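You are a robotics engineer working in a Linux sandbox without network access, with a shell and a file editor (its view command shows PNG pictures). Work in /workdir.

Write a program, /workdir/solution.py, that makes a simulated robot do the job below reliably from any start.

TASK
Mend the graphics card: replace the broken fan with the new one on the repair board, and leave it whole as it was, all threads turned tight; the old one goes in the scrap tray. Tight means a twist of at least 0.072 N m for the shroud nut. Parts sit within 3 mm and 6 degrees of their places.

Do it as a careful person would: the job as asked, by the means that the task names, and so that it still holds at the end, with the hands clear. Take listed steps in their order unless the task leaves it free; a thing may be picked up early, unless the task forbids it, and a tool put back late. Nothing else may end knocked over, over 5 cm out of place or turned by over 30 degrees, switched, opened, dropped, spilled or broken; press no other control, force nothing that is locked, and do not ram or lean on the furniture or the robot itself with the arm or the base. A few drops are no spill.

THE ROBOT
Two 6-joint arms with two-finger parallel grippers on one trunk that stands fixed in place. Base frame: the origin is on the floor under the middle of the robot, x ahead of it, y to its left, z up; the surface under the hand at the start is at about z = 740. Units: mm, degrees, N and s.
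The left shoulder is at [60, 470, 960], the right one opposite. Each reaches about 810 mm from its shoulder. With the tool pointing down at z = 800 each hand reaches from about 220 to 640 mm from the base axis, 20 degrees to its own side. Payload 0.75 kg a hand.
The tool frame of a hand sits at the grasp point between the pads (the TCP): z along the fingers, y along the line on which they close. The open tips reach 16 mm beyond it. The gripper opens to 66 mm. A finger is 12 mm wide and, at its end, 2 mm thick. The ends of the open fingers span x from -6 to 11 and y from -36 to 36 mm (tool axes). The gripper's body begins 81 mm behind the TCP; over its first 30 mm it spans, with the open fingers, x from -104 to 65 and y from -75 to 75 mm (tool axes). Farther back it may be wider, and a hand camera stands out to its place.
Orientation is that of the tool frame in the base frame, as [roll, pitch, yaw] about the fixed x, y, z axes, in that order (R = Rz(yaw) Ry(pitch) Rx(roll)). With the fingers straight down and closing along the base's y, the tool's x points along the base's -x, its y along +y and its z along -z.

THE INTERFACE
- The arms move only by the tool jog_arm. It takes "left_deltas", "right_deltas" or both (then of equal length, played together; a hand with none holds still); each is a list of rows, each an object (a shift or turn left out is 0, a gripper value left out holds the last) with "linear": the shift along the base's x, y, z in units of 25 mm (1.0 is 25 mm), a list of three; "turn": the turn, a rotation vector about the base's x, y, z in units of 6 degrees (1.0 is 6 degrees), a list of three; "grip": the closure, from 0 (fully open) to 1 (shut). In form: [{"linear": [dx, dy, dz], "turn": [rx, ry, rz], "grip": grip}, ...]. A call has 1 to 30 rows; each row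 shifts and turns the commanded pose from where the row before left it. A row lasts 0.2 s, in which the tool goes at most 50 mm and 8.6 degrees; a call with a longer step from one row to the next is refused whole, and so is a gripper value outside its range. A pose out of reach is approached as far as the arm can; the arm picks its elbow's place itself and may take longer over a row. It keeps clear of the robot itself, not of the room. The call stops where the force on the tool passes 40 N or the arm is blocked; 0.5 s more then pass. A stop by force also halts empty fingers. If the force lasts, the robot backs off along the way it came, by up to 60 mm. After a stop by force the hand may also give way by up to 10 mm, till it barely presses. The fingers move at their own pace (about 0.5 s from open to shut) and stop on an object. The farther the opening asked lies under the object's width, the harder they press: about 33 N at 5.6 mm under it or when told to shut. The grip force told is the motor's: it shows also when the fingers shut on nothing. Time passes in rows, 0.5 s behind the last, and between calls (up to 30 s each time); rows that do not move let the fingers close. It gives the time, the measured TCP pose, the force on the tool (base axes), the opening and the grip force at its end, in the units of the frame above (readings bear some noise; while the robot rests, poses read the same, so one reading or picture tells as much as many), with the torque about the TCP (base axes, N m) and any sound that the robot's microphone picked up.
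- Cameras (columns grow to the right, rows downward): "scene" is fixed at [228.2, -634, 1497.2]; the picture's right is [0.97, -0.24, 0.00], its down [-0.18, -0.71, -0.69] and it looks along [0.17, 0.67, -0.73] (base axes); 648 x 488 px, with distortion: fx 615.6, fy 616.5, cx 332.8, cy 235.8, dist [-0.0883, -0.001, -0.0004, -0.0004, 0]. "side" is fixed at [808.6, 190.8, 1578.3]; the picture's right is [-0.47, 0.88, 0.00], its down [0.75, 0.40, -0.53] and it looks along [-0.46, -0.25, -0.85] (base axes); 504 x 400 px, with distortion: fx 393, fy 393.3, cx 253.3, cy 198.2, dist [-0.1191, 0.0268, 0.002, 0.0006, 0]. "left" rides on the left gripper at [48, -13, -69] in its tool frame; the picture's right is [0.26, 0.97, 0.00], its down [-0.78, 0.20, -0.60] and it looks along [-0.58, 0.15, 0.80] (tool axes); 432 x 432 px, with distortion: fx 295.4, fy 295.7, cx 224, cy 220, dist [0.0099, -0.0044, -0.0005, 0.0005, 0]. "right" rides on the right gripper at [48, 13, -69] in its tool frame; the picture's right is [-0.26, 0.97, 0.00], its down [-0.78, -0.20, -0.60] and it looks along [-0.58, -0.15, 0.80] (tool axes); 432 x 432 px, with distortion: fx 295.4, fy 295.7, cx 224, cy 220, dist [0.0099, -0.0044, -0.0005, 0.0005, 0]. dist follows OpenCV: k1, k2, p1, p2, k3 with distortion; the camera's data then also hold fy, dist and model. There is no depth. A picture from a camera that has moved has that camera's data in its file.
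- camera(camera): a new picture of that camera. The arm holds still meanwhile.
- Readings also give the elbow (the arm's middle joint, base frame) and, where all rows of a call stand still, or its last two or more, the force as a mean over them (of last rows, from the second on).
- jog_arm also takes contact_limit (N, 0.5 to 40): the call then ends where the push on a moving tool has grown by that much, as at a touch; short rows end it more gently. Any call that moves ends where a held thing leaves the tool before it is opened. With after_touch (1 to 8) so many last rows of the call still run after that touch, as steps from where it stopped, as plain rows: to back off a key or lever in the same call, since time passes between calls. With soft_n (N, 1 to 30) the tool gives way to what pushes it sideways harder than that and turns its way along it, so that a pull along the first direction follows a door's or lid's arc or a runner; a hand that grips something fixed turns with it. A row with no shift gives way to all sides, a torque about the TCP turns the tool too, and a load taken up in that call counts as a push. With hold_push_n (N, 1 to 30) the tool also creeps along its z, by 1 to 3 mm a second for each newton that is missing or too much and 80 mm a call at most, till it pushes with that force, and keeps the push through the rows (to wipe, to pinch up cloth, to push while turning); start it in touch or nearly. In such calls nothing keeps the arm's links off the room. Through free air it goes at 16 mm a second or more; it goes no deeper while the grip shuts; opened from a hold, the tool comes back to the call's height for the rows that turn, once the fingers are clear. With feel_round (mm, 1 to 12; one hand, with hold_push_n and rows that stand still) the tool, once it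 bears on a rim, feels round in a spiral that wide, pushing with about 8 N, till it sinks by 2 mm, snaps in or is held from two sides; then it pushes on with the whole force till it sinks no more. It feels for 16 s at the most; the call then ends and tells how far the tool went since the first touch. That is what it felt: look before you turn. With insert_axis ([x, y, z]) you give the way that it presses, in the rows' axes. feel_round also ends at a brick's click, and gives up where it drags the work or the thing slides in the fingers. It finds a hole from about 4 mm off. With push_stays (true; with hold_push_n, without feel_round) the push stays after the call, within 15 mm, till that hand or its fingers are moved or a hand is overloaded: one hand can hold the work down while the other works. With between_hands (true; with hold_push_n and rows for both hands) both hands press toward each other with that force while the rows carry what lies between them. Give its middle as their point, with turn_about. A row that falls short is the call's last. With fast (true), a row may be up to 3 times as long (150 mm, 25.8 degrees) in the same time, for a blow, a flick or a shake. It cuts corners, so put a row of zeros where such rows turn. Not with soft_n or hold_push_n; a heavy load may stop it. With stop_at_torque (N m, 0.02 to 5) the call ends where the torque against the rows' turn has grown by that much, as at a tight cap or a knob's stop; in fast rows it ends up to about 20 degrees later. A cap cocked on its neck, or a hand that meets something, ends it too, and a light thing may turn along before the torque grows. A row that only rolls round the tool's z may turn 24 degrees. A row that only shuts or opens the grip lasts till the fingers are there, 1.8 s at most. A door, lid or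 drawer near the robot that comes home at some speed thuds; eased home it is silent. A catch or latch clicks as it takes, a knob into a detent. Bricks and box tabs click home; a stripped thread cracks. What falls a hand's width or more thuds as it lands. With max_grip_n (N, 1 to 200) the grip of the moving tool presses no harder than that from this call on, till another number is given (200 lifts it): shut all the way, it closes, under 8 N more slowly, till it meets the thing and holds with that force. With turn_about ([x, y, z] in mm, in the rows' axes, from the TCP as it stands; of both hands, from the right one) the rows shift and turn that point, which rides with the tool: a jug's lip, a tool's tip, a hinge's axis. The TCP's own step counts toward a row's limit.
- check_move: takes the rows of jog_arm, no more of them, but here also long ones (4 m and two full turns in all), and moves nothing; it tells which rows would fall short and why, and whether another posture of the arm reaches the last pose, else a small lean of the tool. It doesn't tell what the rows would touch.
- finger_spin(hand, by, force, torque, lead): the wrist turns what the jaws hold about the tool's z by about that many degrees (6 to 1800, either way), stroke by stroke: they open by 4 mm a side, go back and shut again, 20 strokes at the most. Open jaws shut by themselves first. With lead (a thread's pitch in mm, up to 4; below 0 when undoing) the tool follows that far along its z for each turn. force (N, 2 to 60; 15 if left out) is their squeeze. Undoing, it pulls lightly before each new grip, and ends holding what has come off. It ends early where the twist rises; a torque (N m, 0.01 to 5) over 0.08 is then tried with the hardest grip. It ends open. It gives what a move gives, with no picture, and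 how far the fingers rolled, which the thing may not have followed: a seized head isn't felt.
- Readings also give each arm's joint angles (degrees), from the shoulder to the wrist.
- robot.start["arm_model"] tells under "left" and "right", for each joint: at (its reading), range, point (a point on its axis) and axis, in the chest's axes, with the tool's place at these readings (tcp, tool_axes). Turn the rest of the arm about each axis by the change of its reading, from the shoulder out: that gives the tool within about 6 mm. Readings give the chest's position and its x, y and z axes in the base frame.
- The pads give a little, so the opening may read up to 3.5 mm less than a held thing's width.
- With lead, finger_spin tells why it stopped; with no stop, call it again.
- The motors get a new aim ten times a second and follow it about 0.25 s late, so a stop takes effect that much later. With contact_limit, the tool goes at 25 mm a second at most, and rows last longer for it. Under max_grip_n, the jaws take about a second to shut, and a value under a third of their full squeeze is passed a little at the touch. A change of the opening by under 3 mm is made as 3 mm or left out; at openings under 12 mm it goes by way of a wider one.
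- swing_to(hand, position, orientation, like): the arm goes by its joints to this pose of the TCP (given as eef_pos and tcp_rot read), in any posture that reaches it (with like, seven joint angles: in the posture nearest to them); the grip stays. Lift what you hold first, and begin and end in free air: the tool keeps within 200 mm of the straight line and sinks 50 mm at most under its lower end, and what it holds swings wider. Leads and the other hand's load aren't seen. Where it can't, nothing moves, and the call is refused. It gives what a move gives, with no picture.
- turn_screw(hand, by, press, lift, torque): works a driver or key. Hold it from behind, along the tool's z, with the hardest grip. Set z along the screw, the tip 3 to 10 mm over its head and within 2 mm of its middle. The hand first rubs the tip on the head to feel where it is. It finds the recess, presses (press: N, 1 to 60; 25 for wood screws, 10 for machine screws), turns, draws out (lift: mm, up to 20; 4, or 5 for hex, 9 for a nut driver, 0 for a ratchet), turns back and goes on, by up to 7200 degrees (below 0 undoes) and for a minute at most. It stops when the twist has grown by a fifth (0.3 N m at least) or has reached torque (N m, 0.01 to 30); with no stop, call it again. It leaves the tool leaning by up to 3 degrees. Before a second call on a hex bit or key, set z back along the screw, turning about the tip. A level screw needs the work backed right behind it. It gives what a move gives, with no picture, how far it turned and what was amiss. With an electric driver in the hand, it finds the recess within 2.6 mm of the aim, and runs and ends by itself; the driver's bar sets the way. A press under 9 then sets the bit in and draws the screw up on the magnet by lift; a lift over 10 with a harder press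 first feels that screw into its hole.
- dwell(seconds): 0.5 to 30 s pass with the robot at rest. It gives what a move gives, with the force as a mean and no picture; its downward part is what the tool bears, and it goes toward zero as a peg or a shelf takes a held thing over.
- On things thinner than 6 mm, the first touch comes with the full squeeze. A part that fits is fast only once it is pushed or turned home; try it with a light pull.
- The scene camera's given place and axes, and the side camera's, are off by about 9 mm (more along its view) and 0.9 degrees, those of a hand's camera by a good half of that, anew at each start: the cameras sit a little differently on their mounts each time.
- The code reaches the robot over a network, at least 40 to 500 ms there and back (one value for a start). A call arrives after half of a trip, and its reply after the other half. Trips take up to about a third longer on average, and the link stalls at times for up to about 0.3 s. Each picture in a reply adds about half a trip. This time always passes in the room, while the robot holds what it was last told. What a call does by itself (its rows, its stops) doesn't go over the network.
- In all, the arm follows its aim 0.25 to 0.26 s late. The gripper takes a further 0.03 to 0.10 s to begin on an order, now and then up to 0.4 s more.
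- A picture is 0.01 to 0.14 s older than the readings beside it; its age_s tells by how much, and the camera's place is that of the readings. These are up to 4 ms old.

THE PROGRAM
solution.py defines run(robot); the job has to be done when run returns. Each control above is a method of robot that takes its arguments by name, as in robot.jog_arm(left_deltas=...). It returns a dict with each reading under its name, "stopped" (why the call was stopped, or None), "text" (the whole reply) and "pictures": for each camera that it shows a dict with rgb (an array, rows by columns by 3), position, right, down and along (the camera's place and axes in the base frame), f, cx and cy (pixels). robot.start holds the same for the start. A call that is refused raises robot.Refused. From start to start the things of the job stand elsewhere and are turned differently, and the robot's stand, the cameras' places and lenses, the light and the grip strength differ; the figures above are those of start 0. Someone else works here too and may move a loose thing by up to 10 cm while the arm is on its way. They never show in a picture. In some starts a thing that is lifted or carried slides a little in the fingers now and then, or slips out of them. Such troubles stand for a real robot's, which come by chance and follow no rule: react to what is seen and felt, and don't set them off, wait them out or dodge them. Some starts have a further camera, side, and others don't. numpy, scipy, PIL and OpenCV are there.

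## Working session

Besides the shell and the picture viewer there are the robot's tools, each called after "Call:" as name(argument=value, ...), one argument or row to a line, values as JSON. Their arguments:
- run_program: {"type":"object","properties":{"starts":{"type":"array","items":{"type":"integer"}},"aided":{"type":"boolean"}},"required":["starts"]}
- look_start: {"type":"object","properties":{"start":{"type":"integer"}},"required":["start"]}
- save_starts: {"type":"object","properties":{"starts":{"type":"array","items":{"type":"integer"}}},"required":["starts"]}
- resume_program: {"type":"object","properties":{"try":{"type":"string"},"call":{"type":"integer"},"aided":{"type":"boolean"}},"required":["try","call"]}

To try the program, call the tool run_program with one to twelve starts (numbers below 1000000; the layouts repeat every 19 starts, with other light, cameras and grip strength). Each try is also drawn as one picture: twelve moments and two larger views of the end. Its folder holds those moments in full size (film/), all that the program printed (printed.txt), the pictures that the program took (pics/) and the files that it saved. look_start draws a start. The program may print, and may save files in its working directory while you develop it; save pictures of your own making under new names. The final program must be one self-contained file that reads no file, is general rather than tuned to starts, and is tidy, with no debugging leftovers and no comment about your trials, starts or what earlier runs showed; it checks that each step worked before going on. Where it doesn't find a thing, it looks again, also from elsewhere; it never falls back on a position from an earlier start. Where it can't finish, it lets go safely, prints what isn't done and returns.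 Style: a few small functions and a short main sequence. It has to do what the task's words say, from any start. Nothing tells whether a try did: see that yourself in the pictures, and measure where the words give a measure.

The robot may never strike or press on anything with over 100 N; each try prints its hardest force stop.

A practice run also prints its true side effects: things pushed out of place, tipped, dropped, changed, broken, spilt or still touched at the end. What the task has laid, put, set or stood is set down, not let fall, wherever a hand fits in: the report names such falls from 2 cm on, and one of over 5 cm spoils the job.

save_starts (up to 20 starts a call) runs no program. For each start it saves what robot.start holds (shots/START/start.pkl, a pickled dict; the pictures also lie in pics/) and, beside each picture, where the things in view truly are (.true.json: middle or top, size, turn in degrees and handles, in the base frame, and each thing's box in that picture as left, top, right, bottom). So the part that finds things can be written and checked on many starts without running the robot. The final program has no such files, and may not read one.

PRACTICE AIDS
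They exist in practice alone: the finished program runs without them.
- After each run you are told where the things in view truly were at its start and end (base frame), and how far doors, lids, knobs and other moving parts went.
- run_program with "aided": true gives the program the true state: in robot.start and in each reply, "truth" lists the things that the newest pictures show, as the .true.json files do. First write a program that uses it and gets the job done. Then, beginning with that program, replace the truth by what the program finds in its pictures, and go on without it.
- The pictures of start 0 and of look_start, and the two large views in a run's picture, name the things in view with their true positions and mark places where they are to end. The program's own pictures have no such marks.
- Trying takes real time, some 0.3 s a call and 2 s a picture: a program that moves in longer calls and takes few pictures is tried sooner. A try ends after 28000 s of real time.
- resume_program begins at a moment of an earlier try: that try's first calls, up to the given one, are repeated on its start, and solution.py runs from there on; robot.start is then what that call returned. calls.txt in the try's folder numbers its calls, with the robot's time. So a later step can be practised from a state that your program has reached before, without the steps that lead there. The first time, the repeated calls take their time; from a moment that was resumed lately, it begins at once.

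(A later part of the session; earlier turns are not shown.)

```bash
cd /workdir; cat dev/job.py; cat dev/mk.sh
```

```text
# ---------------------------------------------------------------- the job

BOARD = np.array([(-130, -320), (170, 320)])   # the repair board's corners, about the card in its brackets
GENTLE, HARDEST = 20, 200                      # limits of the squeeze, N
TWIST = 0.1                                    # N m to which a nut is tightened


class Job:
    """The things on the repair board, and what the two arms do with them, one arm at a time."""

    def __init__(self, robot):
        self.robot = robot
        self.arms = [Arm(robot, "left"), Arm(robot, "right")]
        self.card, self.tray, self.shroud = Card("card"), Tray("scrap tray"), Shroud("shroud", flat((0, 0, 28)))
        self.good, self.old, self.new = self.fans = [Fan("good fan"), BrokenFan("broken fan"), Fan("new fan")]
        self.nuts = [Nut(side + " nut", raised(flat(stud), 45.5)) for side, stud in zip(("left", "right"), STUDS)]
        self.toppled = ToppledNut("toppled nut")
        self.card.pose = np.eye(4)

    def others(self, thing):
        things = [self.card, self.tray, self.shroud] + self.fans + self.nuts
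        return [other for other in things if other is not thing and other.pose is not None and not other.lost]

    @property
    def marks(self):
        """The things that show where the card is."""
        seated = [thing for thing in [self.shroud] + self.fans if thing.seated and thing is not self.arm.load]
        return [self.shroud] if self.shroud in seated else [self.card] + seated

    # -------- finding room

    def headroom(self, points, margin, thing):
        """How far points are above whatever else than the thing stands under them, or within a margin."""
        least = np.inf
        for other in self.others(thing):
            local = carry(inv(other.pose), points)
            for x, y, *size in other.blocks:
                near = (np.abs(local[:, :2] - (x, y)) < np.array(size[:2]) / 2 + margin).all(1)
                least = min(least, local[near, 2].min(initial=np.inf) - size[2])
        return least

    def cramped(self, tool, thing):
        """0 where the hand, opened for the thing, has plenty of room, up to 3 where it has none."""
        return sum(self.headroom(carry(tool, hand_points(thing.opening)), margin, thing) < 0 for margin in (0, 2, 4))

    def choose(self, thing, goals, most):
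        """The arm, turn, shift and lean that best take a thing and bring it to the goals, if any do."""
        best, least = None, np.inf
        for arm, (turn, shift), lean in product(self.arms, thing.grips, range(0, most + 1, 4)):
            tool = thing.pose @ arm.grip(thing, turn, shift, lean)
            later = arm.grip(thing, wrapped(turn, thing.symmetry), shift, lean)
            stretch = max(arm.stretch(T) for T in [tool] + [goal @ later for goal in goals])
            if stretch <= 1:
                askew = lean + abs(shift) / 2 + abs(wrapped(heading(tool) - arm.yaw)) / 3
                cost = 100 * self.cramped(tool, thing) + askew + stretch
                if cost < least:
                    best, least = (arm, turn, shift, lean), cost
        return best

    def free_spot(self, thing, holds):
        """A near place for a thing, not close to the trunk, where each arm can hold it with its grip."""
        places = np.mgrid[BOARD[0, 0]:BOARD[1, 0]:5, BOARD[0, 1]:BOARD[1, 1]:5].reshape(2, -1).T
        half = thing.size[:2] / 2
        free = ((places - half > BOARD[0] + 5) & (places + half < BOARD[1] - 5)).all(1)
        for other in self.others(thing):
            corners = carry(other.pose, other.corners)[:, :2]
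            free &= ((places + half + 22 < corners.min(0)) | (places - half - 22 > corners.max(0))).any(1)
        ahead = places[free, 0] + self.arm.in_base(self.card.pose)[0, 3]
        cost = norm(places[free] - thing.pose[:2, 3], axis=1) + (340 - ahead).clip(0)
        for place in places[free][np.argsort(cost)]:
            spot = flat((*place, 0))
            if all(arm.stretch(spot @ grip) < 0.99 and not self.cramped(spot @ grip, thing) for arm, grip in holds):
                return spot
        raise Mishap(f"no room for the {thing.name}")

    # -------- getting about and looking

    def use(self, arm):
        if arm is not self.arm:
            self.withdraw()
            self.arm = arm

    def rise(self):
        arm = self.arm
        arm.go(raised(arm.tool, max(95 - arm.tool[2, 3], 0)), 5, 10)
        if arm.halted:
            arm.swing(raised(arm.tool, 10))
        arm.unroll()

    def look(self):
        return self.arm.locate(self.arm.picture(), self.marks)

    def look_at(self, place, height):
        """A picture of a place from above, or from as near to there as the arm gets."""
        arm = self.arm
        above = downward((place[0], place[1] + arm.sign * (0.3 * height - 25), height), arm.yaw)
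        above[0, 3] += max(255 - arm.in_base(above)[0, 3], 0)
        way = [between(above, arm.rest, 0, share) for share in np.linspace(0, 1, 40)]
        arm.go(next((T for T in way if arm.stretch(T) <= 1), arm.rest), 5, 40)
        return arm.picture()

    def sightings(self, things, picture, levels):
        """The poses at which the picture shows something with the outline of one of these things."""
        view, seen = self.arm.view, []
        for other in self.others(things[0]):
            if other in self.fans + self.nuts:
                picture.hide(view @ other.pose, other.corners)
        for thing, level in product(things, levels):
            for guess in thing.spot(picture, view, level):
                T, share = thing.refit(picture, view, guess, (3, 3, 3, 2, 2, 3))
                seen.append((share / thing.sure, thing, T))
        return [(thing, T) for clarity, thing, T in sorted(seen, key=lambda s: -s[0]) if clarity > 0.8]

    def find(self, things, near, levels=(0,), only=None):
        """Looks for one of these things around a place and then all over the board, and makes sure from close by."""
        places = [(near[0], near[1] + y) for y in (0, 90, -90)]
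        places += sorted([(20, y) for y in range(-260, 261, 130)], key=lambda place: abs(place[1] - near[1]))
        for place in places:
            aside = self.arm.in_base(flat((*place, 0)))[1, 3] + 50 * self.arm.sign
            self.use(only or self.arms[int(aside < 0)])
            self.arm.open(66)
            for thing, guess in self.sightings(things, self.look_at(place, 200), levels):
                picture = self.look_at(guess[:2, 3], guess[2, 3] + 100 + thing.size.max() / 3)
                T, share = thing.refit(picture, self.arm.view, guess, (4, 4, 3, 2, 2, 3))
                if share > 0.9 * thing.sure:
                    thing.pose, thing.lost = T, False
                    return thing
        raise Mishap(f"the {things[0].name} is nowhere to be seen")

    def sees(self, thing, spread):
        """Whether a new picture shows the thing near its pose, which is then corrected."""
        picture = self.arm.picture()
        self.arm.locate(picture, self.marks)
        T, share = thing.refit(picture, self.arm.view, thing.pose, spread)
        if share > 0.65 * thing.sure:
            thing.pose = T
        return thing.pose is T

    def confirm(self, thing, spread):
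        thing.lost = not self.sees(thing, spread)
        if thing.lost:
            raise Mishap(f"the {thing.name} is not where it was")

    def regain(self, thing):
        """Finds a lost thing, on the board or on the card; a nut that has toppled is stood up."""
        forms = [thing, self.toppled] if thing in self.nuts else [thing]
        levels = [0] if thing.seat is None else [0, thing.seat[2, 3]]
        for _ in range(3):
            if thing.lost and self.find(forms, thing.pose[:2, 3], levels) is self.toppled:
                thing.pose = self.stand_up(self.toppled)
        if thing.lost:
            raise Mishap(f"the {thing.name} has toppled")

    def find_card(self, arm):
        """Ties an arm's frame to the card, by the shroud."""
        self.find([self.shroud], (0, 0), [28], arm)
        arm.anchor(flat((*self.shroud.pose[:2, 3], 0), heading(self.shroud.pose)))
        self.shroud.pose = self.shroud.seat
        if not (self.look() and arm.locate(self.look_at((0, arm.sign * 30), 110), self.marks)):
            raise Mishap("the card does not show clearly")

    def find_broken_fan(self):
        """The broken fan is the one whose hub bears the yellow label."""
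        picture = self.look_at((0, self.arm.sign * 30), 110)
        seats = [flat((0, y, 26)) for y in (-31, 31)]
        hubs = [picture.sample("warm", self.arm.view @ seat, ring((0, 0, 11.65), 4.5)[:, :3]).mean() for seat in seats]
        if not abs(hubs[0] - hubs[1]) > 25:
            raise Mishap("neither fan shows as the broken one")
        self.good.seat = self.good.pose = seats[int(np.argmin(hubs))]
        self.new.seat = self.old.seat = self.old.pose = seats[int(np.argmax(hubs))]

    # -------- handling

    def pick(self, thing, goals=()):
        """Takes a thing up, with an arm that can also bring it to the goals."""
        choice = self.choose(thing, goals, 32)
        if not choice:
            raise Mishap(f"the {thing.name} is out of reach")
        arm, turn, shift, lean = choice
        own = wrapped(turn, thing.symmetry)
        thing.pose = thing.pose @ flat(yaw=turn - own)
        self.take(arm, thing, arm.grip(thing, own, shift, lean))

    def take(self, arm, thing, grip):
        self.use(arm)
        arm.open(thing.opening)
        for height, within, step, doubt in ((80, 3, 40, 7), (25, 1.5, 10, 3), (0, 1, 5, 3)):
            arm.go(raised(thing.pose @ grip, height), within, step)
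            self.confirm(thing, (doubt, doubt, 1.5, 0.7, 0.7, 3))
        arm.open(0, max_grip_n=GENTLE)
        if not arm.holds(thing):
            raise Mishap(f"the fingers missed the {thing.name}")
        arm.load, arm.grasp = thing, inv(arm.tool) @ thing.pose
        arm.picture()
        arm.bring(raised(arm.held, 8), 3, 3)

    def ferry(self, goal):
        """Carries the load to above its goal, clear of all on the way even if it slides, and no higher."""
        arm, thing, start = self.arm, self.arm.load, self.arm.held
        start = flat(start[:3, 3] * (1, 1, 0), heading(start))
        way = [between(start, goal, wrapped(heading(goal) - heading(start)), share) for share in np.linspace(0, 1, 30)]
        foot = np.mgrid[-0.5:0.5:9j, -0.5:0.5:9j, 0:1].reshape(3, -1).T * thing.size
        points = np.vstack([foot, carry(inv(arm.grasp), hand_points(arm.width))])
        tops = [max(T[2, 3] - self.headroom(carry(T, points), 12, thing), 20) for T in way]
        heights = maximum_filter1d(np.round(tops), 3) + 12 + thing.size.max() / 20
        for i, T in enumerate(way):
            T[2, 3] = heights[i]
            if i in (0, len(way) - 1):
                arm.bring(T, 3, 25 if i else 6)
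                self.look()
            elif heights[i] > min(heights[i - 1], heights[i + 1]) + 2:
                arm.bring(T, 4, 25)

    def set_down(self, goal):
        arm = self.arm
        arm.bring(raised(goal, 9), 2, 8)
        self.look()
        arm.steer(raised(goal, -3) @ inv(arm.grasp), 2, free=False)
        self.release()

    def seat(self):
        """Lowers the load onto its pins or studs, and tries anew where it comes to stand on them."""
        arm, thing = self.arm, self.arm.load
        for _ in range(4):
            arm.bring(raised(thing.seat, thing.rise + 4), 1.2, 5)
            self.look()
            arm.bring(raised(thing.seat, thing.rise + 2), 0.5, 2)
            arm.steer(raised(thing.seat, -3) @ inv(arm.grasp), 1.5, free=False)
            self.look()
            if thing.sits(arm.held):
                return self.release()
        raise Mishap(f"the {thing.name} does not go home")

    def let_go(self):
        arm, thing = self.arm, self.arm.load
        thing.pose, arm.load = arm.held, None
        arm.lean_on(0)
        arm.open(thing.opening)
        arm.go(raised(arm.tool, 30), 3, 6)
        return thing

    def release(self):
        """Lets the load go, sees where it lies, and rises."""
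        self.confirm(self.let_go(), (0.5, 0.5, 1.5, 2, 2, 2))
        self.rise()

    def park(self, arms=()):
        """Puts the load on the board, where these arms can take it too."""
        thing = self.arm.load
        thing.pose = self.arm.held
        spot = self.free_spot(thing, [(self.arm, inv(self.arm.grasp))] + [(arm, arm.grip(thing)) for arm in arms])
        self.ferry(spot)
        self.set_down(spot)

    def fetch(self, thing, goal):
        """Takes a thing to above its goal; where no arm reaches both, one lays it out for the other."""
        if not self.choose(thing, [goal], 16):
            self.pick(thing)
            self.park(self.arms)
        self.pick(thing, [goal])
        self.ferry(goal)

    def stand_up(self, nut):
        """Lays a toppled nut out, takes it with the hand leaning one way and sets it down leaning the other way."""
        arm = self.arms[0]
        grip = arm.grip(nut, 0, -5, -34)
        standing = pose((0, 0, 1), (10, 0, 0)) @ inv(nut.upright)
        spot = self.free_spot(nut, [(arm, grip), (arm, standing @ grip)])
        self.fetch(nut, spot)
        self.set_down(spot)
        self.take(arm, nut, grip)
        for height in (40, 7):
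            arm.bring(raised(spot @ standing, height), 2, 8)
        arm.steer(raised(spot @ standing, -4) @ inv(arm.grasp), 1.5, free=False)
        self.let_go()
        self.rise()
        return spot

    def recover(self):
        """Ends with an empty hand, clear of the work; what it held has to be found anew."""
        arm, thing = self.arm, self.arm.load
        if thing:
            if arm.holds(thing):
                self.park()
            thing.pose, thing.lost, arm.load = arm.held, True, None
        arm.open(arm.width + 14)
        self.rise()

    # -------- turning nuts

    def reach_nut(self, nut):
        self.use(min(self.arms, key=lambda arm: arm.stretch(nut.seat @ arm.grip(nut))))
        self.arm.open(nut.opening)
        for height, within, step in ((110, 2, 40), (85, 1, 10)):
            self.arm.go(downward((*nut.seat[:2, 3], height), self.arm.yaw), within, step)
            if not self.look():
                raise Mishap("the card is not where it was")

    def take_nut(self, nut, roll, height, press):
        """A new grip on a nut on its stud, with the wrist rolled to an angle."""
        arm = self.arm
        arm.open(nut.opening)
        arm.lean_on(0)
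        arm.roll_to(roll)
        arm.go(downward((*nut.seat[:2, 3], np.clip(height, 63, 67)), heading(arm.tool)), 0.9, 4)
        arm.open(0, max_grip_n=HARDEST)
        nut.lost = not arm.holds(nut)
        if nut.lost:
            raise Mishap(f"the fingers missed the {nut.name}")
        arm.lean_on(press)

    def unscrew(self, nut):
        """Turns a nut off its thread and lifts it, without letting go after the last stroke."""
        self.reach_nut(nut)
        arm, home = self.arm, self.arm.rolled
        for stroke in range(8):
            self.take_nut(nut, ROLL, 63 + 0.65 * stroke, 2)
            arm.roll_to(-ROLL if stroke < 7 else home)
            if stroke > 4 and arm.tool[2, 3] > 69.5:
                break
        arm.roll_to(home)
        arm.load, arm.grasp = nut, inv(arm.grip(nut))
        arm.bring(raised(nut.seat, 8), 2, 3)
        T, _ = self.shroud.refit(arm.picture(), arm.view, self.shroud.pose, (1, 1, 3, 2, 2, 1))
        if (T - self.shroud.pose)[2] @ (*nut.seat[:2, 3], 0, 1) > 4:
            self.set_down(raised(nut.seat, 1))
            raise Mishap(f"the {nut.name} is still on its thread")

    def tighten(self, nut):
        """Runs a nut down until the twist rises; then a slow turn with a new grip has to meet the full twist."""
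        self.reach_nut(nut)
        arm = self.arm
        for stroke in range(12):
            self.take_nut(nut, -ROLL, 67 - 0.55 * stroke, 3)
            if arm.roll_to(ROLL - 32, 10, stop_at_torque=0.8 * TWIST):
                break
        arm.open(22)
        arm.open(0)
        tight = arm.holds(nut) and (arm.roll_to(arm.rolled + 30, 2, stop_at_torque=TWIST) or arm.twist > 1.5 * TWIST)
        arm.open(nut.opening)
        self.rise()
        if not (tight and self.sees(nut, (0.3, 0.3, 4, 0.5, 0.5, 1)) and nut.pose[2, 3] < 43.3):
            raise Mishap(f"the {nut.name} is not tight")

    # -------- steps

    def prepare(self):
        for arm in self.arms[::-1]:
            arm.swing(arm.rest)
            if arm.calibrate() < 0.6:
                raise Mishap(f"the {arm.side} camera does not show its fingers")

    def survey(self):
        for arm in self.arms:
            self.find_card(arm)
        self.find_broken_fan()
        self.find([self.tray], (20, -230))
        self.find([self.new], (20, 230))
        for nut in self.nuts:
            nut.pose = nut.seat

    def take_off(self, thing):
        self.regain(thing)
        if thing in self.nuts and thing.seated:
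            self.unscrew(thing)
        elif (np.abs(thing.pose[:2, 3]) < (self.card.size + thing.size)[:2] / 2).all():
            self.pick(thing)
        if self.arm.load:
            self.park()

    def in_tray(self, fan):
        return (np.abs((inv(self.tray.pose) @ fan.pose)[:3, 3]) < (30, 40, 9)).all()

    def scrap(self, fan):
        self.regain(self.tray)
        self.regain(fan)
        if not self.in_tray(fan):
            self.fetch(fan, flat((*self.tray.pose[:2, 3], 4)))
            self.confirm(self.tray, (7, 7, 1.5, 0.5, 0.5, 4))
            self.set_down(flat((*self.tray.pose[:2, 3], 4)))
            self.confirm(self.tray, (7, 7, 1.5, 0.5, 0.5, 4))
        if not self.in_tray(fan):
            raise Mishap(f"the {fan.name} is not in the tray")

    def install(self, thing):
        self.regain(thing)
        if not thing.seated:
            self.fetch(thing, thing.seat)
            self.seat()
        if not thing.seated:
            raise Mishap(f"the {thing.name} is not seated")

    def fasten(self, nut):
        self.install(nut)
        self.tighten(nut)

    def withdraw(self):
        self.arm.go(self.arm.rest, 10, 40)

    def persist(self, step, *things):
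        """Does a step, anew after each mishap."""
        for attempt in range(6):
            try:
                if attempt:
                    self.recover()
                step(*things)
                return True
            except (Mishap, self.robot.Refused) as mishap:
                print(mishap)
        return False


def run(robot):
    job = Job(robot)
    left, right = job.nuts
    steps = [(job.prepare,), (job.survey,), (job.take_off, left), (job.take_off, right), (job.take_off, job.shroud),
             (job.scrap, job.old), (job.install, job.new), (job.install, job.shroud),
             (job.fasten, left), (job.fasten, right)]
    stuck = False
    for step, *things in steps:
        if stuck or not job.persist(step, *things):
            print("not done:", step.__name__.replace("_", " "), *(thing.name for thing in things))
            stuck = stuck or not job.persist(job.recover) or step != job.fasten
    job.persist(job.withdraw)
#!/bin/bash
# usage: mk.sh ["RESUME=('020_start9',3)" ...]
cd /workdir; (cat dev/core.py dev/job.py; for a in "$@"; do echo "$a"; done; cat dev/dbg.py) > solution.py; python3 -m py_compile solution.py && python3 -m pyflakes solution.py 2>/dev/null | head
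```

```bash
cd /workdir; cat dev/dbg.py; cat dev/calls.py; cat runs/025_start11/log.txt | tail -80; python3 dev/calls.py 025_start11 510 560
```

```text
# ======================= DEV ONLY
import pickle, time, traceback, copy
np.set_printoptions(precision=2, suppress=True, linewidth=200)
LOG = []; STATE = []; GOS = []; SNAP = {}; ARMS = {}; JOB = []
VERBOSE = globals().get('VERBOSE', False); RESUME = globals().get('RESUME', None); STOP = globals().get('STOP', 99)
_lines = open('log.txt', 'w')
def note(*a):
    print(*a, file=_lines); _lines.flush()
_print = print
def say(*a):
    _print(*a); note(*a)
class Proxy:
    def __init__(s, robot):
        s._r = robot; s.start = robot.start; s.Refused = robot.Refused; s.n = 0; s.last = robot.start; s.truth = {}; s.t = 0; LOG.append(('start', {}, robot.start))
        s.now = robot.start
        if RESUME: s.start = pickle.load(open('/workdir/runs/%s/snap.pkl' % RESUME[0], 'rb'))[RESUME[-1]][1]
    def __getattr__(s, name):
        def f(**k):
            r = getattr(s._r, name)(**k); s.n += 1; LOG.append((name, k, r)); s.last = r; s.t = r.get('time') or s.t
            extra = [l[:160] for l in r['text'].split('\n') if not l.startswith(('time', 'left_', 'right_', 'chest', 'taken', 'left joints allow', 'right joints allow', 'stops so far'))]
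            if extra and name != 'check_move': note('  #', s.n, name, {a: b for a, b in k.items() if 'deltas' not in a and a not in ('position', 'orientation', 'like')}, extra)
            return r
        return f
_init = Arm.__init__
def init(s, *a, **k):
    _init(s, *a, **k); ARMS[s.side] = s
Arm.__init__ = init
THINGS = {}
_tinit = Thing.__init__
def tinit(s, *a, **k):
    _tinit(s, *a, **k); THINGS[s.name] = s
Thing.__init__ = tinit
def checkpoint(name):
    r = ARMS['left'].robot
    arms = {k: copy.deepcopy({a: (b.name if a == 'load' and b else b) for a, b in A.__dict__.items() if a != 'robot'}) for k, A in ARMS.items()}
    SNAP[name] = (r.n, r.start, arms, JOB[0].arm.side, {k: copy.deepcopy((t.pose, t.seat, t.lost)) for k, t in THINGS.items()})
    pickle.dump(SNAP, open('snap.pkl', 'wb'))
def restore(run, name):
    n, start, arms, side, things = pickle.load(open('/workdir/runs/%s/snap.pkl' % run, 'rb'))[name]
    robot = ARMS['left'].robot
    robot.n = n; robot.start = start; LOG[0] = ('start', {}, start); LOG.extend([('old', {}, {})] * n)
    for k, d in arms.items():
        A = ARMS[k]; A.__dict__.update(d)
        if A.load: A.load = THINGS[A.load]
    for k, v in things.items(): THINGS[k].pose, THINGS[k].seat, THINGS[k].lost = v
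    JOB[0].arm = ARMS[side]
def tr(name):
    name = {'new fan': 'fan', 'good fan': 'fan', 'shroud': 'fan shroud'}.get(name, 'shroud nut' if 'nut' in name else name)
    return [(*[int(v) for v in t['centre']], int(t['yaw']), t['tilt']) for t in ARMS['left'].robot.last.get('truth', []) if t['name'] == name and 'centre' in t]
def six(T): return np.r_[T[:3, 3], turn_of(T)]
def st(A, tag, name=None):
    name = name or (A.load.name if A.load else '')
    note(tag, A.side, '#', A.robot.n, 'load' if A.load else 'tool', six(A.held) if A.load else A.tool[:3, 3], 'roll %.1f' % A.rolled, 'w', A.width, 'F', A.reply[A.side + '_ft_force'], A.reply[A.side + '_wrist_torque'][2], tr(name))
_go = Arm.go; MISS = []
def go(s, goal, *a, **k):
    n = s.robot.n; MISS.clear(); r = _go(s, goal, *a, **k)
    if VERBOSE or s.robot.n - n > 7: note('  go', s.side, goal[:3, 3], a, 'calls', s.robot.n - n, 'miss', gap(goal, s.tool), '#', s.robot.n)
    GOS.append((s.robot.n - n, a, k, gap(goal, s.tool), list(MISS), s.robot.n)); return r
Arm.go = go
_steer = Arm.steer
def steer(s, goal, step=30, free=True):
    _steer(s, goal, step, free); MISS.append(gap(goal, s.tool))
    if not free: st(s, 'pressed')
Arm.steer = steer
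_roll = Arm.roll_to
def roll(s, *a, **k):
    r = _roll(s, *a, **k)
    if s.width < 20: st(s, 'rolled', 'nut')
    return r
Arm.roll_to = roll
_pic = Arm.picture
def pic(s, *a, **k):
    STATE.append(dict(n=s.robot.n + 1, side=s.side, q=s.q.copy(), errors=s.errors.copy(), spread=s.spread.copy(), mount=s.mount.copy(), tool=s.tool, width=s.width, load=s.load and s.load.name, grasp=s.grasp, fits=[], things={k: t.pose for k, t in THINGS.items()}))
    p = _pic(s, *a, **k); p.n = s.robot.n
    cv2.imwrite('n%04d.jpg' % p.n, p.rgb[:, :, ::-1]); return p
Arm.picture = pic
_fit = fit
LASTFIT = []
def fit(*a, **k):
    r = _fit(*a, **k); LASTFIT.append(r[2:]); return r
_loc = Arm.locate
def loc(s, p, marks, *a, **k):
    T = s.tool; LASTFIT.clear(); r = _loc(s, p, marks, *a, **k)
    note('  locate', s.side, '#', s.robot.n, r, '%d %.2f' % max(LASTFIT), len(LASTFIT), 'jump', gap(s.tool, T)); STATE[-1]['located'] = s.tool; STATE[-1]['marks'] = [m.name for m in marks]; return r
Arm.locate = loc
_refit = Thing.refit
def refit(s, p, view, start, spread, *a, **k):
    T, share = _refit(s, p, view, start, spread, *a, **k); held = any(A.load is s for A in ARMS.values())
    if share > 0.45 or held or max(spread) != 3 or spread[2] != 3: note('  held ' if held else '  refit', s.name, '#', getattr(p, 'n', ARMS['left'].robot.n), '%.2f' % share, 'by', six(inv(start) @ T), *(() if held else ('at', T[:3, 3])), tr(s.name))
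    if STATE: STATE[-1]['fits'].append((s.name, view @ T, share))
    return T, share
Thing.refit = refit
_choose = Job.choose
def choose(s, thing, goals, most):
    r = _choose(s, thing, goals, most); note('  choose', thing.name, most, r and (r[0].side, *r[1:], 'cramped', s.cramped(thing.pose @ r[0].grip(thing, *r[1:]), thing))); return r
Job.choose = choose
_spot = Job.free_spot
def spot(s, thing, holds):
    r = _spot(s, thing, holds); note('  spot', thing.name, r[:2, 3]); return r
Job.free_spot = spot
_persist = Job.persist
COUNT = [0]
def persist(s, step, *things):
    JOB[:] = [s]; i = COUNT[0]; COUNT[0] += 1
    if RESUME and i < RESUME[1]: return True
    if RESUME and i == RESUME[1]:
        restore(RESUME[0], RESUME[2] if len(RESUME) > 2 else RESUME[1])
        if 'AFTER' in globals(): AFTER(s)
    if i >= STOP: return True
    checkpoint(i); note('STEP', i, step.__name__, *[t.name for t in things], '#', s.robot.n, 't', s.robot.t, 'cpu %.0f' % time.process_time())
    return _persist(s, step, *things)
Job.persist = persist
def print(*a, **k):
    if k: return _print(*a, **k)
    say(*a, '#', ARMS['left'].robot.n)
_run = run
def run(robot):
    t = time.time(); c = time.process_time()
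    try: _run(Proxy(robot))
    except Exception: say(traceback.format_exc())
    note('real %.0f cpu %.1f' % (time.time() - t, time.process_time() - c))
    pickle.dump((LOG, STATE), open('log.pkl', 'wb')); pickle.dump(GOS, open('gos.pkl', 'wb'))
import pickle,sys,numpy as np
np.set_printoptions(precision=2, suppress=True, linewidth=220)
run,a,b=sys.argv[1],int(sys.argv[2]),int(sys.argv[3])
LOG,STATE=pickle.load(open('/workdir/runs/%s/log.pkl'%run,'rb'))
for n in range(a,b+1):
    name,k,r=LOG[n]
    if name=='camera': print(n,'camera'); continue
    side='left' if 'left_deltas' in k or k.get('hand')=='left' else 'right'
    rows=k.get(side+'_deltas',[])
    lin=sum((np.array(x.get('linear',[0,0,0]))*25 for x in rows),np.zeros(3)); tu=sum((np.array(x.get('turn',[0,0,0]))*6 for x in rows),np.zeros(3))
    g=[round(x['grip'],2) for x in rows if 'grip' in x]
    tr=[(*t['centre'],t['yaw'],t['tilt']) for t in r.get('truth',[]) if t['name']=='graphics card']
    print(n,side[0],len(rows),lin,tu.round(1),g,'|',r[side+'_eef_pos'],np.array(r[side+'_joint angles'])[[0,1,3,4,5,6]],'F',r[side+'_ft_force'],r[side+'_wrist_torque'][2],'w',r[side+'_width'],r['stopped'] and 'STOP',tr)
STEP 9 fasten right nut # 475 t 0 cpu 0
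  choose right nut 16 ('right', 0, 0, 0, 'cramped', np.int64(0))
  choose right nut 32 ('right', 0, 0, 0, 'cramped', np.int64(0))
  locate right # 479 True 140 0.97 1 jump [ 0.8   0.37  0.06 -0.01 -0.03  0.1 ]
  refit right nut # 479 0.70 by [ 0.97 -0.29 -1.03 -0.07  0.01  0.  ] at [   0.88 -130.7    -2.22] [(293, 41, 799, -176, 0), (293, -159, 758, -108, 0)]
  locate right # 482 True 117 0.99 1 jump [ 0.37 -0.44 -0.32 -0.06  0.05  0.08]
  refit right nut # 482 0.00 by [ 0.  0.  0.  0. -0.  0.] at [   0.88 -130.7    -2.22] [(293, 41, 799, -176, 0), (209, -163, 756, -75, 90)]
the right nut is not where it was # 482
  refit toppled nut # 488 0.84 by [-1.38 -0.61  1.36  0.17  0.52 -0.3 ] at [ -80.   -135.87    1.36] [(293, 41, 799, -176, 0), (209, -163, 756, -75, 90)]
  refit toppled nut # 488 0.59 by [-2.24  0.08  0.72 -0.58 -0.27 -0.76] at [  5.23 -73.79   0.72] [(293, 41, 799, -176, 0), (209, -163, 756, -75, 90)]
  refit toppled nut # 488 0.53 by [-0.84  0.62 -1.09 -0.24 -0.06  0.94] at [-34.39  87.16  -1.09] [(293, 41, 799, -176, 0), (209, -163, 756, -75, 90)]
  refit toppled nut # 488 0.57 by [-1.66  1.45 -0.2   0.26 -0.43  0.73] at [ -66.12 -149.98   45.3 ] [(293, 41, 799, -176, 0), (209, -163, 756, -75, 90)]
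  refit toppled nut # 488 0.53 by [ 0.19  0.48  1.03  0.42  0.04 -0.19] at [-27.92 -98.49  46.53] [(293, 41, 799, -176, 0), (209, -163, 756, -75, 90)]
  refit toppled nut # 488 0.53 by [-1.68 -0.31 -0.1   0.51 -0.1   0.66] at [ 29.62 -98.48  45.4 ] [(293, 41, 799, -176, 0), (209, -163, 756, -75, 90)]
  refit toppled nut # 490 0.82 by [ 0.11 -1.62  1.07 -0.03  0.79 -1.1 ] at [ -81.51 -136.47    2.42] [(293, 41, 799, -176, 0), (209, -163, 756, -75, 90)]
  spot toppled nut [ 65. 145.]
  choose toppled nut 16 None
  choose toppled nut 32 ('right', 180, 5, 24, 'cramped', np.int64(0))
  locate right # 493 False 0 0.00 7 jump [0. 0. 0. 0. 0. 0.]
  refit toppled nut # 493 0.51 by [-0.33  1.9   0.43 -0.01  0.04 -1.98] at [ -79.77 -135.63    2.86] [(293, 41, 799, -176, 0), (209, -163, 756, -75, 90)]
  locate right # 495 False 0 0.00 7 jump [0. 0. 0. 0. 0. 0.]
  refit toppled nut # 495 0.51 by [ 0.46  1.27 -0.06 -0.01  0.   -1.36] at [ -78.42 -135.77    2.8 ] [(293, 41, 799, -176, 0), (209, -163, 756, -75, 90)]
  locate right # 497 False 0 0.00 7 jump [0. 0. 0. 0. 0. 0.]
  refit toppled nut # 497 0.51 by [ 0.14  1.46 -0.33  0.04  0.07  2.26] at [ -76.97 -135.58    2.46] [(293, 41, 799, -176, 0), (209, -163, 756, -75, 90)]
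  held  toppled nut # 499 0.60 by [ 0.17 -0.83  0.05  4.04  0.06 -0.11] [(293, 41, 799, -176, 0), (210, -164, 756, -78, 90)]
no room for the toppled nut # 500
  spot toppled nut [ -25. -175.]
  held  toppled nut # 502 0.27 by [ 0.96 -0.33 -0.16  0.1   0.36 -0.62] [(293, 41, 799, -176, 0), (210, -164, 787, -77, 86)]
  locate right # 502 False 0 0.00 7 jump [0. 0. 0. 0. 0. 0.]
  # 503 jog_arm {} ["right hand out of reach, approached as far as the arm can: row 23 (row 23: the arm can't take that pose from this posture; short by 1.0 mm and 6.0 degrees)"]
  # 504 jog_arm {} ["right hand out of reach, approached as far as the arm can: row 2 (row 2: the arm can't take that pose from this posture; short by 5.0 mm and 6.0 degrees)"]
  # 505 jog_arm {} ["right hand out of reach, approached as far as the arm can: row 6 (row 6: the arm would meet the robot's body; short by 1.0 mm and 5.0 degrees)"]
  # 506 jog_arm {} ["right hand out of reach, approached as far as the arm can: row 1 (row 1: the arm would meet the robot's body; short by 7.0 mm and 2.0 degrees)"]
the right arm was held up # 506
  spot toppled nut [ -25. -175.]
  held  toppled nut # 510 0.62 by [-0.01  0.05 -0.21  0.19  0.   -0.56] [(293, 41, 799, -176, 0), (252, -176, 785, 116, 86)]
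  locate right # 510 False 0 0.00 7 jump [0. 0. 0. 0. 0. 0.]
  held  toppled nut # 514 0.66 by [ 0.15 -0.26 -0.09  0.3   0.08 -0.53] [(293, 41, 799, -176, 0), (267, -203, 785, 0, 87)]
  locate right # 514 False 0 0.00 7 jump [0. 0. 0. 0. 0. 0.]
  held  toppled nut # 516 0.67 by [ 0.06 -0.07  0.03 -0.15  0.04 -0.55] [(293, 41, 799, -176, 0), (267, -205, 761, 0, 86)]
  locate right # 516 False 0 0.00 7 jump [0. 0. 0. 0. 0. 0.]
pressed right # 517 load [ -25.88 -175.55    0.05   -0.47   -0.09    0.3 ] roll -17.3 w 14.4 F [-4.0, -5.2, 11.0] -0.07 [(293, 41, 799, -176, 0), (267, -205, 756, 0, 89)]
  locate right # 521 False 0 0.00 7 jump [0. 0. 0. 0. 0. 0.]
  refit toppled nut # 521 0.59 by [-0.2  -0.29  3.93  1.45 -0.16 -2.64] at [ -26.08 -175.81    3.98] [(293, 41, 799, -176, 0), (267, -205, 756, -1, 90)]
the right arm was held up # 532
the right arm was held up # 540
the right arm was held up # 548
not done: fasten right nut # 548
STEP 10 recover # 548 t 729.1 cpu 13
STEP 11 withdraw # 551 t 731.8 cpu 13
the right arm was held up # 555
the right arm was held up # 562
the right arm was held up # 569
the right arm was held up # 576
the right arm was held up # 583
the right arm was held up # 590
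real 109 cpu 13.0
510 camera
511 r 17 [ 15.35 -23.76   1.26] [   1.2   -1.2 -114.5] [] | [256.2, -196.4, 802.7] [ 63.2  31.6 102.9 164.4 -73.6 -19.6] F [-2.3, -5.0, 2.1] 0.09 w 14.4 None [(289.0, -27.0, 777.0, -90.0, 0)]
512 r 2 [ 5.8   3.6  12.21] [ 2.9 -1.5 -1.2] [] | [260.6, -193.5, 808.9] [ 62.5  30.3 103.1 164.7 -72.7 -18.8] F [4.0, 7.6, -3.2] 0.03 w 14.4 None [(289.0, -27.0, 777.0, -90.0, 0)]
513 r 2 [  0.64  -5.58 -14.4 ] [-2.1  0.6 -0.1] [] | [261.8, -196.3, 802.2] [ 62.2  31.3 103.1 164.5 -72.3 -18.5] F [-0.9, 0.8, 3.3] -0.11 w 14.4 None [(289.0, -27.0, 777.0, -90.0, 0)]
514 camera
515 r 4 [  1.46   1.31 -23.36] [-0.1 -0.2  0.2] [] | [262.5, -197.4, 778.7] [ 62.2  34.6 103.1 164.  -69.5 -18. ] F [-3.0, -5.0, 1.9] -0.03 w 14.4 None [(289.0, -27.0, 777.0, -90.0, 0)]
516 camera
517 r 8 [  0.44   0.04 -12.17] [ 0.1 -0.1  0.3] [] | [263.0, -197.6, 769.8] [ 62.3  35.9 103.  163.4 -68.5 -17.3] F [-4.0, -5.2, 11.0] -0.07 w 14.4 None [(289.0, -27.0, 777.0, -90.0, 0)]
518 r 3 [-3.01 -0.41  8.19] [-0.1 -0.1  0.5] [] | [262.4, -197.4, 769.9] [ 62.4  35.9 103.  163.5 -68.5 -17.3] F [2.7, 1.7, -2.3] 0.1 w 14.4 None [(289.0, -27.0, 777.0, -90.0, 0)]
519 r 1 [0. 0. 0.] [0. 0. 0.] [0.58] | [261.0, -197.9, 769.7] [ 62.6  35.9 103.1 163.3 -68.6 -17.1] F [0.7, 1.4, -2.4] 0.07 w 27.7 None [(289.0, -27.0, 777.0, -90.0, 0)]
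520 r 7 [-0.06  4.81 37.72] [ 1.1 -0.5  0.2] [] | [259.5, -196.5, 802.2] [ 63.   31.4 103.2 163.7 -72.6 -18.2] F [-0.1, 0.3, -5.9] 0.05 w 27.7 None [(289.0, -27.0, 777.0, -90.0, 0)]
521 camera
522 r 6 [-2.52 -0.4  42.95] [ 0.  -0.   0.2] [] | [258.1, -195.5, 844.9] [ 63.1  25.9 102.5 164.4 -78.4 -19.9] F [0.5, 0.3, -4.1] 0.03 w 27.7 None [(289.0, -27.0, 777.0, -90.0, 0)]
523 r 0 [0. 0. 0.] [0. 0. 0.] [] | [254.9, -201.2, 847.7] [ 62.7  25.9 102.3 165.5 -80.4 -17.9] F [0.3, 0.9, -5.0] 0.08 w 27.7 None [(289.0, -27.0, 777.0, -90.0, 0)]
524 r 8 [0. 0. 0.] [   3.1  -87.9 -153.7] [] | [254.8, -201.2, 848.9] [ 62.5  25.8 102.3 165.6 -80.6 159.2] F [0.7, 2.1, -3.3] -0.01 w 27.7 None [(289.0, -27.0, 777.0, -90.0, 0)]
525 r 1 [0. 0. 0.] [0. 0. 0.] [0.37] | [255.2, -201.3, 849.0] [ 62.5  25.8 102.3 165.5 -80.6 159.6] F [2.4, 2.5, -3.5] -0.03 w 41.4 None [(289.0, -27.0, 777.0, -90.0, 0)]
526 r 2 [-2.88 -5.5  -5.91] [-1.1  0.2 -3.7] [] | [252.9, -202.7, 848.8] [ 62.1  25.8 102.3 166.7 -81.  162.1] F [2.0, 2.4, -0.5] 0.11 w 41.4 None [(289.0, -27.0, 777.0, -90.0, 0)]
527 r 1 [0. 0. 0.] [0.1 2.2 3.7] [] | [252.6, -203.7, 849.5] [ 62.1  25.8 102.3 166.7 -81.3 158.5] F [-1.0, -1.7, 0.5] 0.05 w 41.4 None [(289.0, -27.0, 777.0, -90.0, 0)]
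528 r 1 [0. 0. 0.] [0. 0. 0.] [0.0] | [252.3, -203.6, 849.5] [ 62.1  25.8 102.3 166.8 -81.3 158.3] F [-2.0, -2.8, 0.7] 0.06 w 65.7 None [(289.0, -27.0, 777.0, -90.0, 0)]
529 r 7 [ 44.9   -5.44 103.6 ] [27.3 -7.3 -1.3] [] | [298.8, -207.4, 948.3] [ 51.    3.9 107.2 173.9 -70.5 145.6] F [4.6, 5.8, 0.2] -0.1 w 65.7 None [(289.0, -27.0, 777.0, -90.0, 0)]
530 r 2 [ 2.4  10.33 -6.21] [-0.2 -0.   1.6] [] | [299.9, -201.1, 946.1] [ 51.3   4.8 106.5 174.2 -70.  144.6] F [-4.0, -5.7, -0.5] -0.07 w 65.7 None [(289.0, -27.0, 777.0, -90.0, 0)]
531 r 2 [-3.24 -4.57  7.56] [ 0.5 -0.9  0.7] [] | [299.6, -202.2, 950.2] [ 51.5   3.9 106.9 173.6 -69.8 144.4] F [5.5, 6.5, -1.0] -0.01 w 65.7 None [(289.0, -27.0, 777.0, -90.0, 0)]
532 r 2 [  0.25  -0.44 -11.38] [-1.6  1.   0.5] [] | [298.6, -203.2, 945.8] [ 51.6   4.3 107.3 173.5 -69.6 144.2] F [0.3, 0.0, 3.9] -0.09 w 65.7 None [(289.0, -27.0, 777.0, -90.0, 0)]
533 r 1 [0. 0. 0.] [0. 0. 0.] [0.0] | [298.6, -203.2, 945.7] [ 51.6   4.3 107.3 173.5 -69.6 144.2] F [0.2, 0.2, 3.6] -0.07 w 65.7 None [(289.0, -27.0, 777.0, -90.0, 0)]
534 r 2 [ 0.97 -4.14  3.53] [ 0.4  0.3 -4. ] [] | [298.0, -206.4, 945.7] [ 51.1   4.3 107.3 174.  -70.3 146.6] F [1.1, 2.5, 1.7] -0.01 w 65.7 None [(289.0, -27.0, 777.0, -90.0, 0)]
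535 r 1 [0. 0. 0.] [-0.2  0.2  2.8] [] | [298.2, -206.5, 945.7] [ 51.1   4.3 107.3 174.  -70.3 144.2] F [0.8, 0.2, -0.3] -0.02 w 65.7 None [(289.0, -27.0, 777.0, -90.0, 0)]
536 r 1 [0. 0. 0.] [0. 0. 0.] [0.0] | [298.2, -206.5, 945.7] [ 51.1   4.3 107.3 174.  -70.3 144.2] F [0.0, 0.1, 0.0] -0.02 w 65.7 None [(289.0, -27.0, 777.0, -90.0, 0)]
537 r 2 [ 3.    3.92 11.05] [ 1.4 -1.6 -1.1] [] | [300.3, -205.8, 949.1] [ 51.1   4.1 106.9 173.6 -70.4 145.9] F [0.3, 0.3, -5.1] -0.05 w 65.7 None [(289.0, -27.0, 777.0, -90.0, 0)]
538 r 2 [-2.18 -1.82 -7.96] [-1.1  0.6  0.7] [] | [300.2, -205.5, 949.2] [ 51.1   4.1 106.9 173.6 -70.4 145.2] F [1.6, 3.5, 1.5] -0.08 w 65.7 None [(289.0, -27.0, 777.0, -90.0, 0)]
539 r 2 [ 0.63  1.3  -1.25] [-0.1 -0.2  0.6] [] | [300.6, -204.8, 948.9] [ 51.2   4.1 107.  173.5 -70.  144.5] F [0.3, 1.8, 1.7] -0.07 w 65.7 None [(289.0, -27.0, 777.0, -90.0, 0)]
540 r 2 [1.87 2.81 1.94] [ 0.3 -0.5  0.6] [] | [301.3, -203.5, 948.8] [ 51.3   4.1 107.  173.3 -69.6 144.1] F [-0.8, -1.3, -1.0] -0.08 w 65.7 None [(289.0, -27.0, 777.0, -90.0, 0)]
541 r 1 [0. 0. 0.] [0. 0. 0.] [0.0] | [301.3, -203.4, 948.8] [ 51.3   4.1 107.  173.3 -69.6 144.1] F [-0.9, -0.9, 0.7] -0.11 w 65.7 None [(289.0, -27.0, 777.0, -90.0, 0)]
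542 r 2 [-0.31 -6.73 -0.63] [-0.   0.9 -3.8] [] | [302.2, -206.1, 948.7] [ 50.8   4.  107.  173.6 -69.9 146.6] F [2.2, 3.3, 0.6] 0.09 w 65.7 None [(289.0, -27.0, 777.0, -90.0, 0)]
543 r 1 [0. 0. 0.] [-0.2  0.2  2.9] [] | [302.0, -206.4, 948.6] [ 50.8   4.  107.  173.6 -70.  144.1] F [1.1, 2.9, -0.2] -0.03 w 65.7 None [(289.0, -27.0, 777.0, -90.0, 0)]
544 r 1 [0. 0. 0.] [0. 0. 0.] [0.0] | [302.0, -206.4, 948.6] [ 50.8   4.  107.  173.6 -70.  144.1] F [2.1, 3.0, 0.5] -0.02 w 65.7 None [(289.0, -27.0, 777.0, -90.0, 0)]
545 r 2 [0.45 4.02 0.71] [ 0.2 -0.5 -0.9] [] | [301.1, -205.7, 948.9] [ 51.    4.1 107.  173.6 -70.1 145.6] F [-1.8, -2.8, -1.6] -0.01 w 65.7 None [(289.0, -27.0, 777.0, -90.0, 0)]
546 r 2 [-1.89 -1.37  1.06] [ 0.  -0.3  0.7] [] | [300.8, -205.3, 949.1] [ 51.    4.1 106.9 173.6 -70.2 144.9] F [2.4, 2.0, -0.4] -0.04 w 65.7 None [(289.0, -27.0, 777.0, -90.0, 0)]
547 r 2 [-0.81 -0.31 -0.91] [-0.2 -0.1  0.6] [] | [300.5, -205.0, 949.2] [ 51.5   4.1 106.9 173.  -70.2 145.2] F [3.1, 2.9, 1.1] -0.04 w 65.7 None [(289.0, -27.0, 777.0, -90.0, 0)]
548 r 2 [0.83 1.58 0.41] [ 0.2 -0.2  0.4] [] | [301.4, -204.0, 949.0] [ 51.5   4.1 106.9 172.8 -69.8 144.7] F [3.2, 3.3, 1.3] -0.07 w 65.7 None [(289.0, -27.0, 777.0, -90.0, 0)]
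549 r 1 [0. 0. 0.] [0. 0. 0.] [0.0] | [301.5, -203.9, 949.0] [ 51.5   4.1 106.9 172.8 -69.7 144.6] F [3.0, 4.4, 1.6] -0.06 w 65.7 None [(289.0, -27.0, 777.0, -90.0, 0)]
550 r 2 [ 0.72 -3.76 -1.2 ] [-0.1  0.8 -4. ] [] | [301.9, -206.6, 948.8] [ 50.9   4.  107.  173.4 -70.1 147.2] F [1.4, 3.0, 0.9] 0.05 w 65.7 None [(289.0, -27.0, 777.0, -90.0, 0)]
551 r 1 [0. 0. 0.] [-0.3  0.2  3.4] [] | [301.7, -206.9, 948.8] [ 50.9   4.1 107.  173.4 -70.2 144.3] F [0.1, 0.3, 0.0] -0.01 w 65.7 None [(289.0, -27.0, 777.0, -90.0, 0)]
552 r 6 [   6.   -190.62    0.61] [-1.3  2.5 -1.5] [] | [307.2, -395.3, 949.6] [ 21.5 -14.  127.  173.5 -68.3 116.2] F [5.6, 2.8, 0.1] 0.0 w 65.7 None [(289.0, -27.0, 777.0, -90.0, 0)]
553 r 2 [ 8.2   5.9  -3.69] [-0.1 -0.1  1.6] [] | [311.6, -393.2, 946.4] [ 21.5 -12.9 126.6 173.5 -67.5 115.3] F [-4.7, -2.2, -0.6] -0.09 w 65.7 None [(289.0, -27.0, 777.0, -90.0, 0)]
554 r 2 [-2.24 -0.78  5.94] [ 0.2 -1.1  0.6] [] | [311.7, -392.7, 949.4] [ 21.8 -13.4 126.5 173.1 -67.6 115. ] F [4.3, 1.5, -1.5] -0.06 w 65.7 None [(289.0, -27.0, 777.0, -90.0, 0)]
555 r 2 [-1.73 -0.89 -6.05] [-0.5  1.1  0.4] [] | [311.6, -392.8, 948.4] [ 21.8 -13.2 126.5 173.2 -67.6 114.3] F [-2.4, 0.8, 1.0] -0.05 w 65.7 None [(289.0, -27.0, 777.0, -90.0, 0)]
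556 r 1 [0. 0. 0.] [0. 0. 0.] [0.0] | [311.6, -392.8, 948.4] [ 21.8 -13.2 126.5 173.2 -67.6 114.2] F [-1.5, -0.3, 1.1] 0.02 w 65.7 None [(289.0, -27.0, 777.0, -90.0, 0)]
557 r 2 [-1.16 -3.1   1.83] [ 0.1  0.3 -3.6] [] | [310.5, -395.7, 948.5] [ 21.2 -13.2 126.5 173.3 -68.1 116.8] F [3.5, 2.0, -1.1] 0.06 w 65.7 None [(289.0, -27.0, 777.0, -90.0, 0)]
558 r 1 [0. 0. 0.] [-0.1  0.3  2.5] [] | [310.3, -396.0, 948.5] [ 21.2 -13.2 126.5 173.4 -68.2 114.7] F [2.2, 0.9, -0.2] 0.02 w 65.7 None [(289.0, -27.0, 777.0, -90.0, 0)]
559 r 2 [-1.55  0.24  1.7 ] [ 0.2 -0.9 -0.8] [] | [309.0, -396.2, 949.9] [ 21.2 -13.7 126.7 173.4 -68.4 115.6] F [6.4, 0.9, -0.1] -0.04 w 65.7 None [(289.0, -27.0, 777.0, -90.0, 0)]
560 r 2 [ 5.37  2.76 -2.62] [-0.2  0.2  0.7] [] | [310.0, -394.4, 947.2] [ 21.6 -13.  126.6 173.2 -68.  115.7] F [-4.8, -2.7, -0.6] -0.1 w 65.7 None [(289.0, -27.0, 777.0, -90.0, 0)]
```

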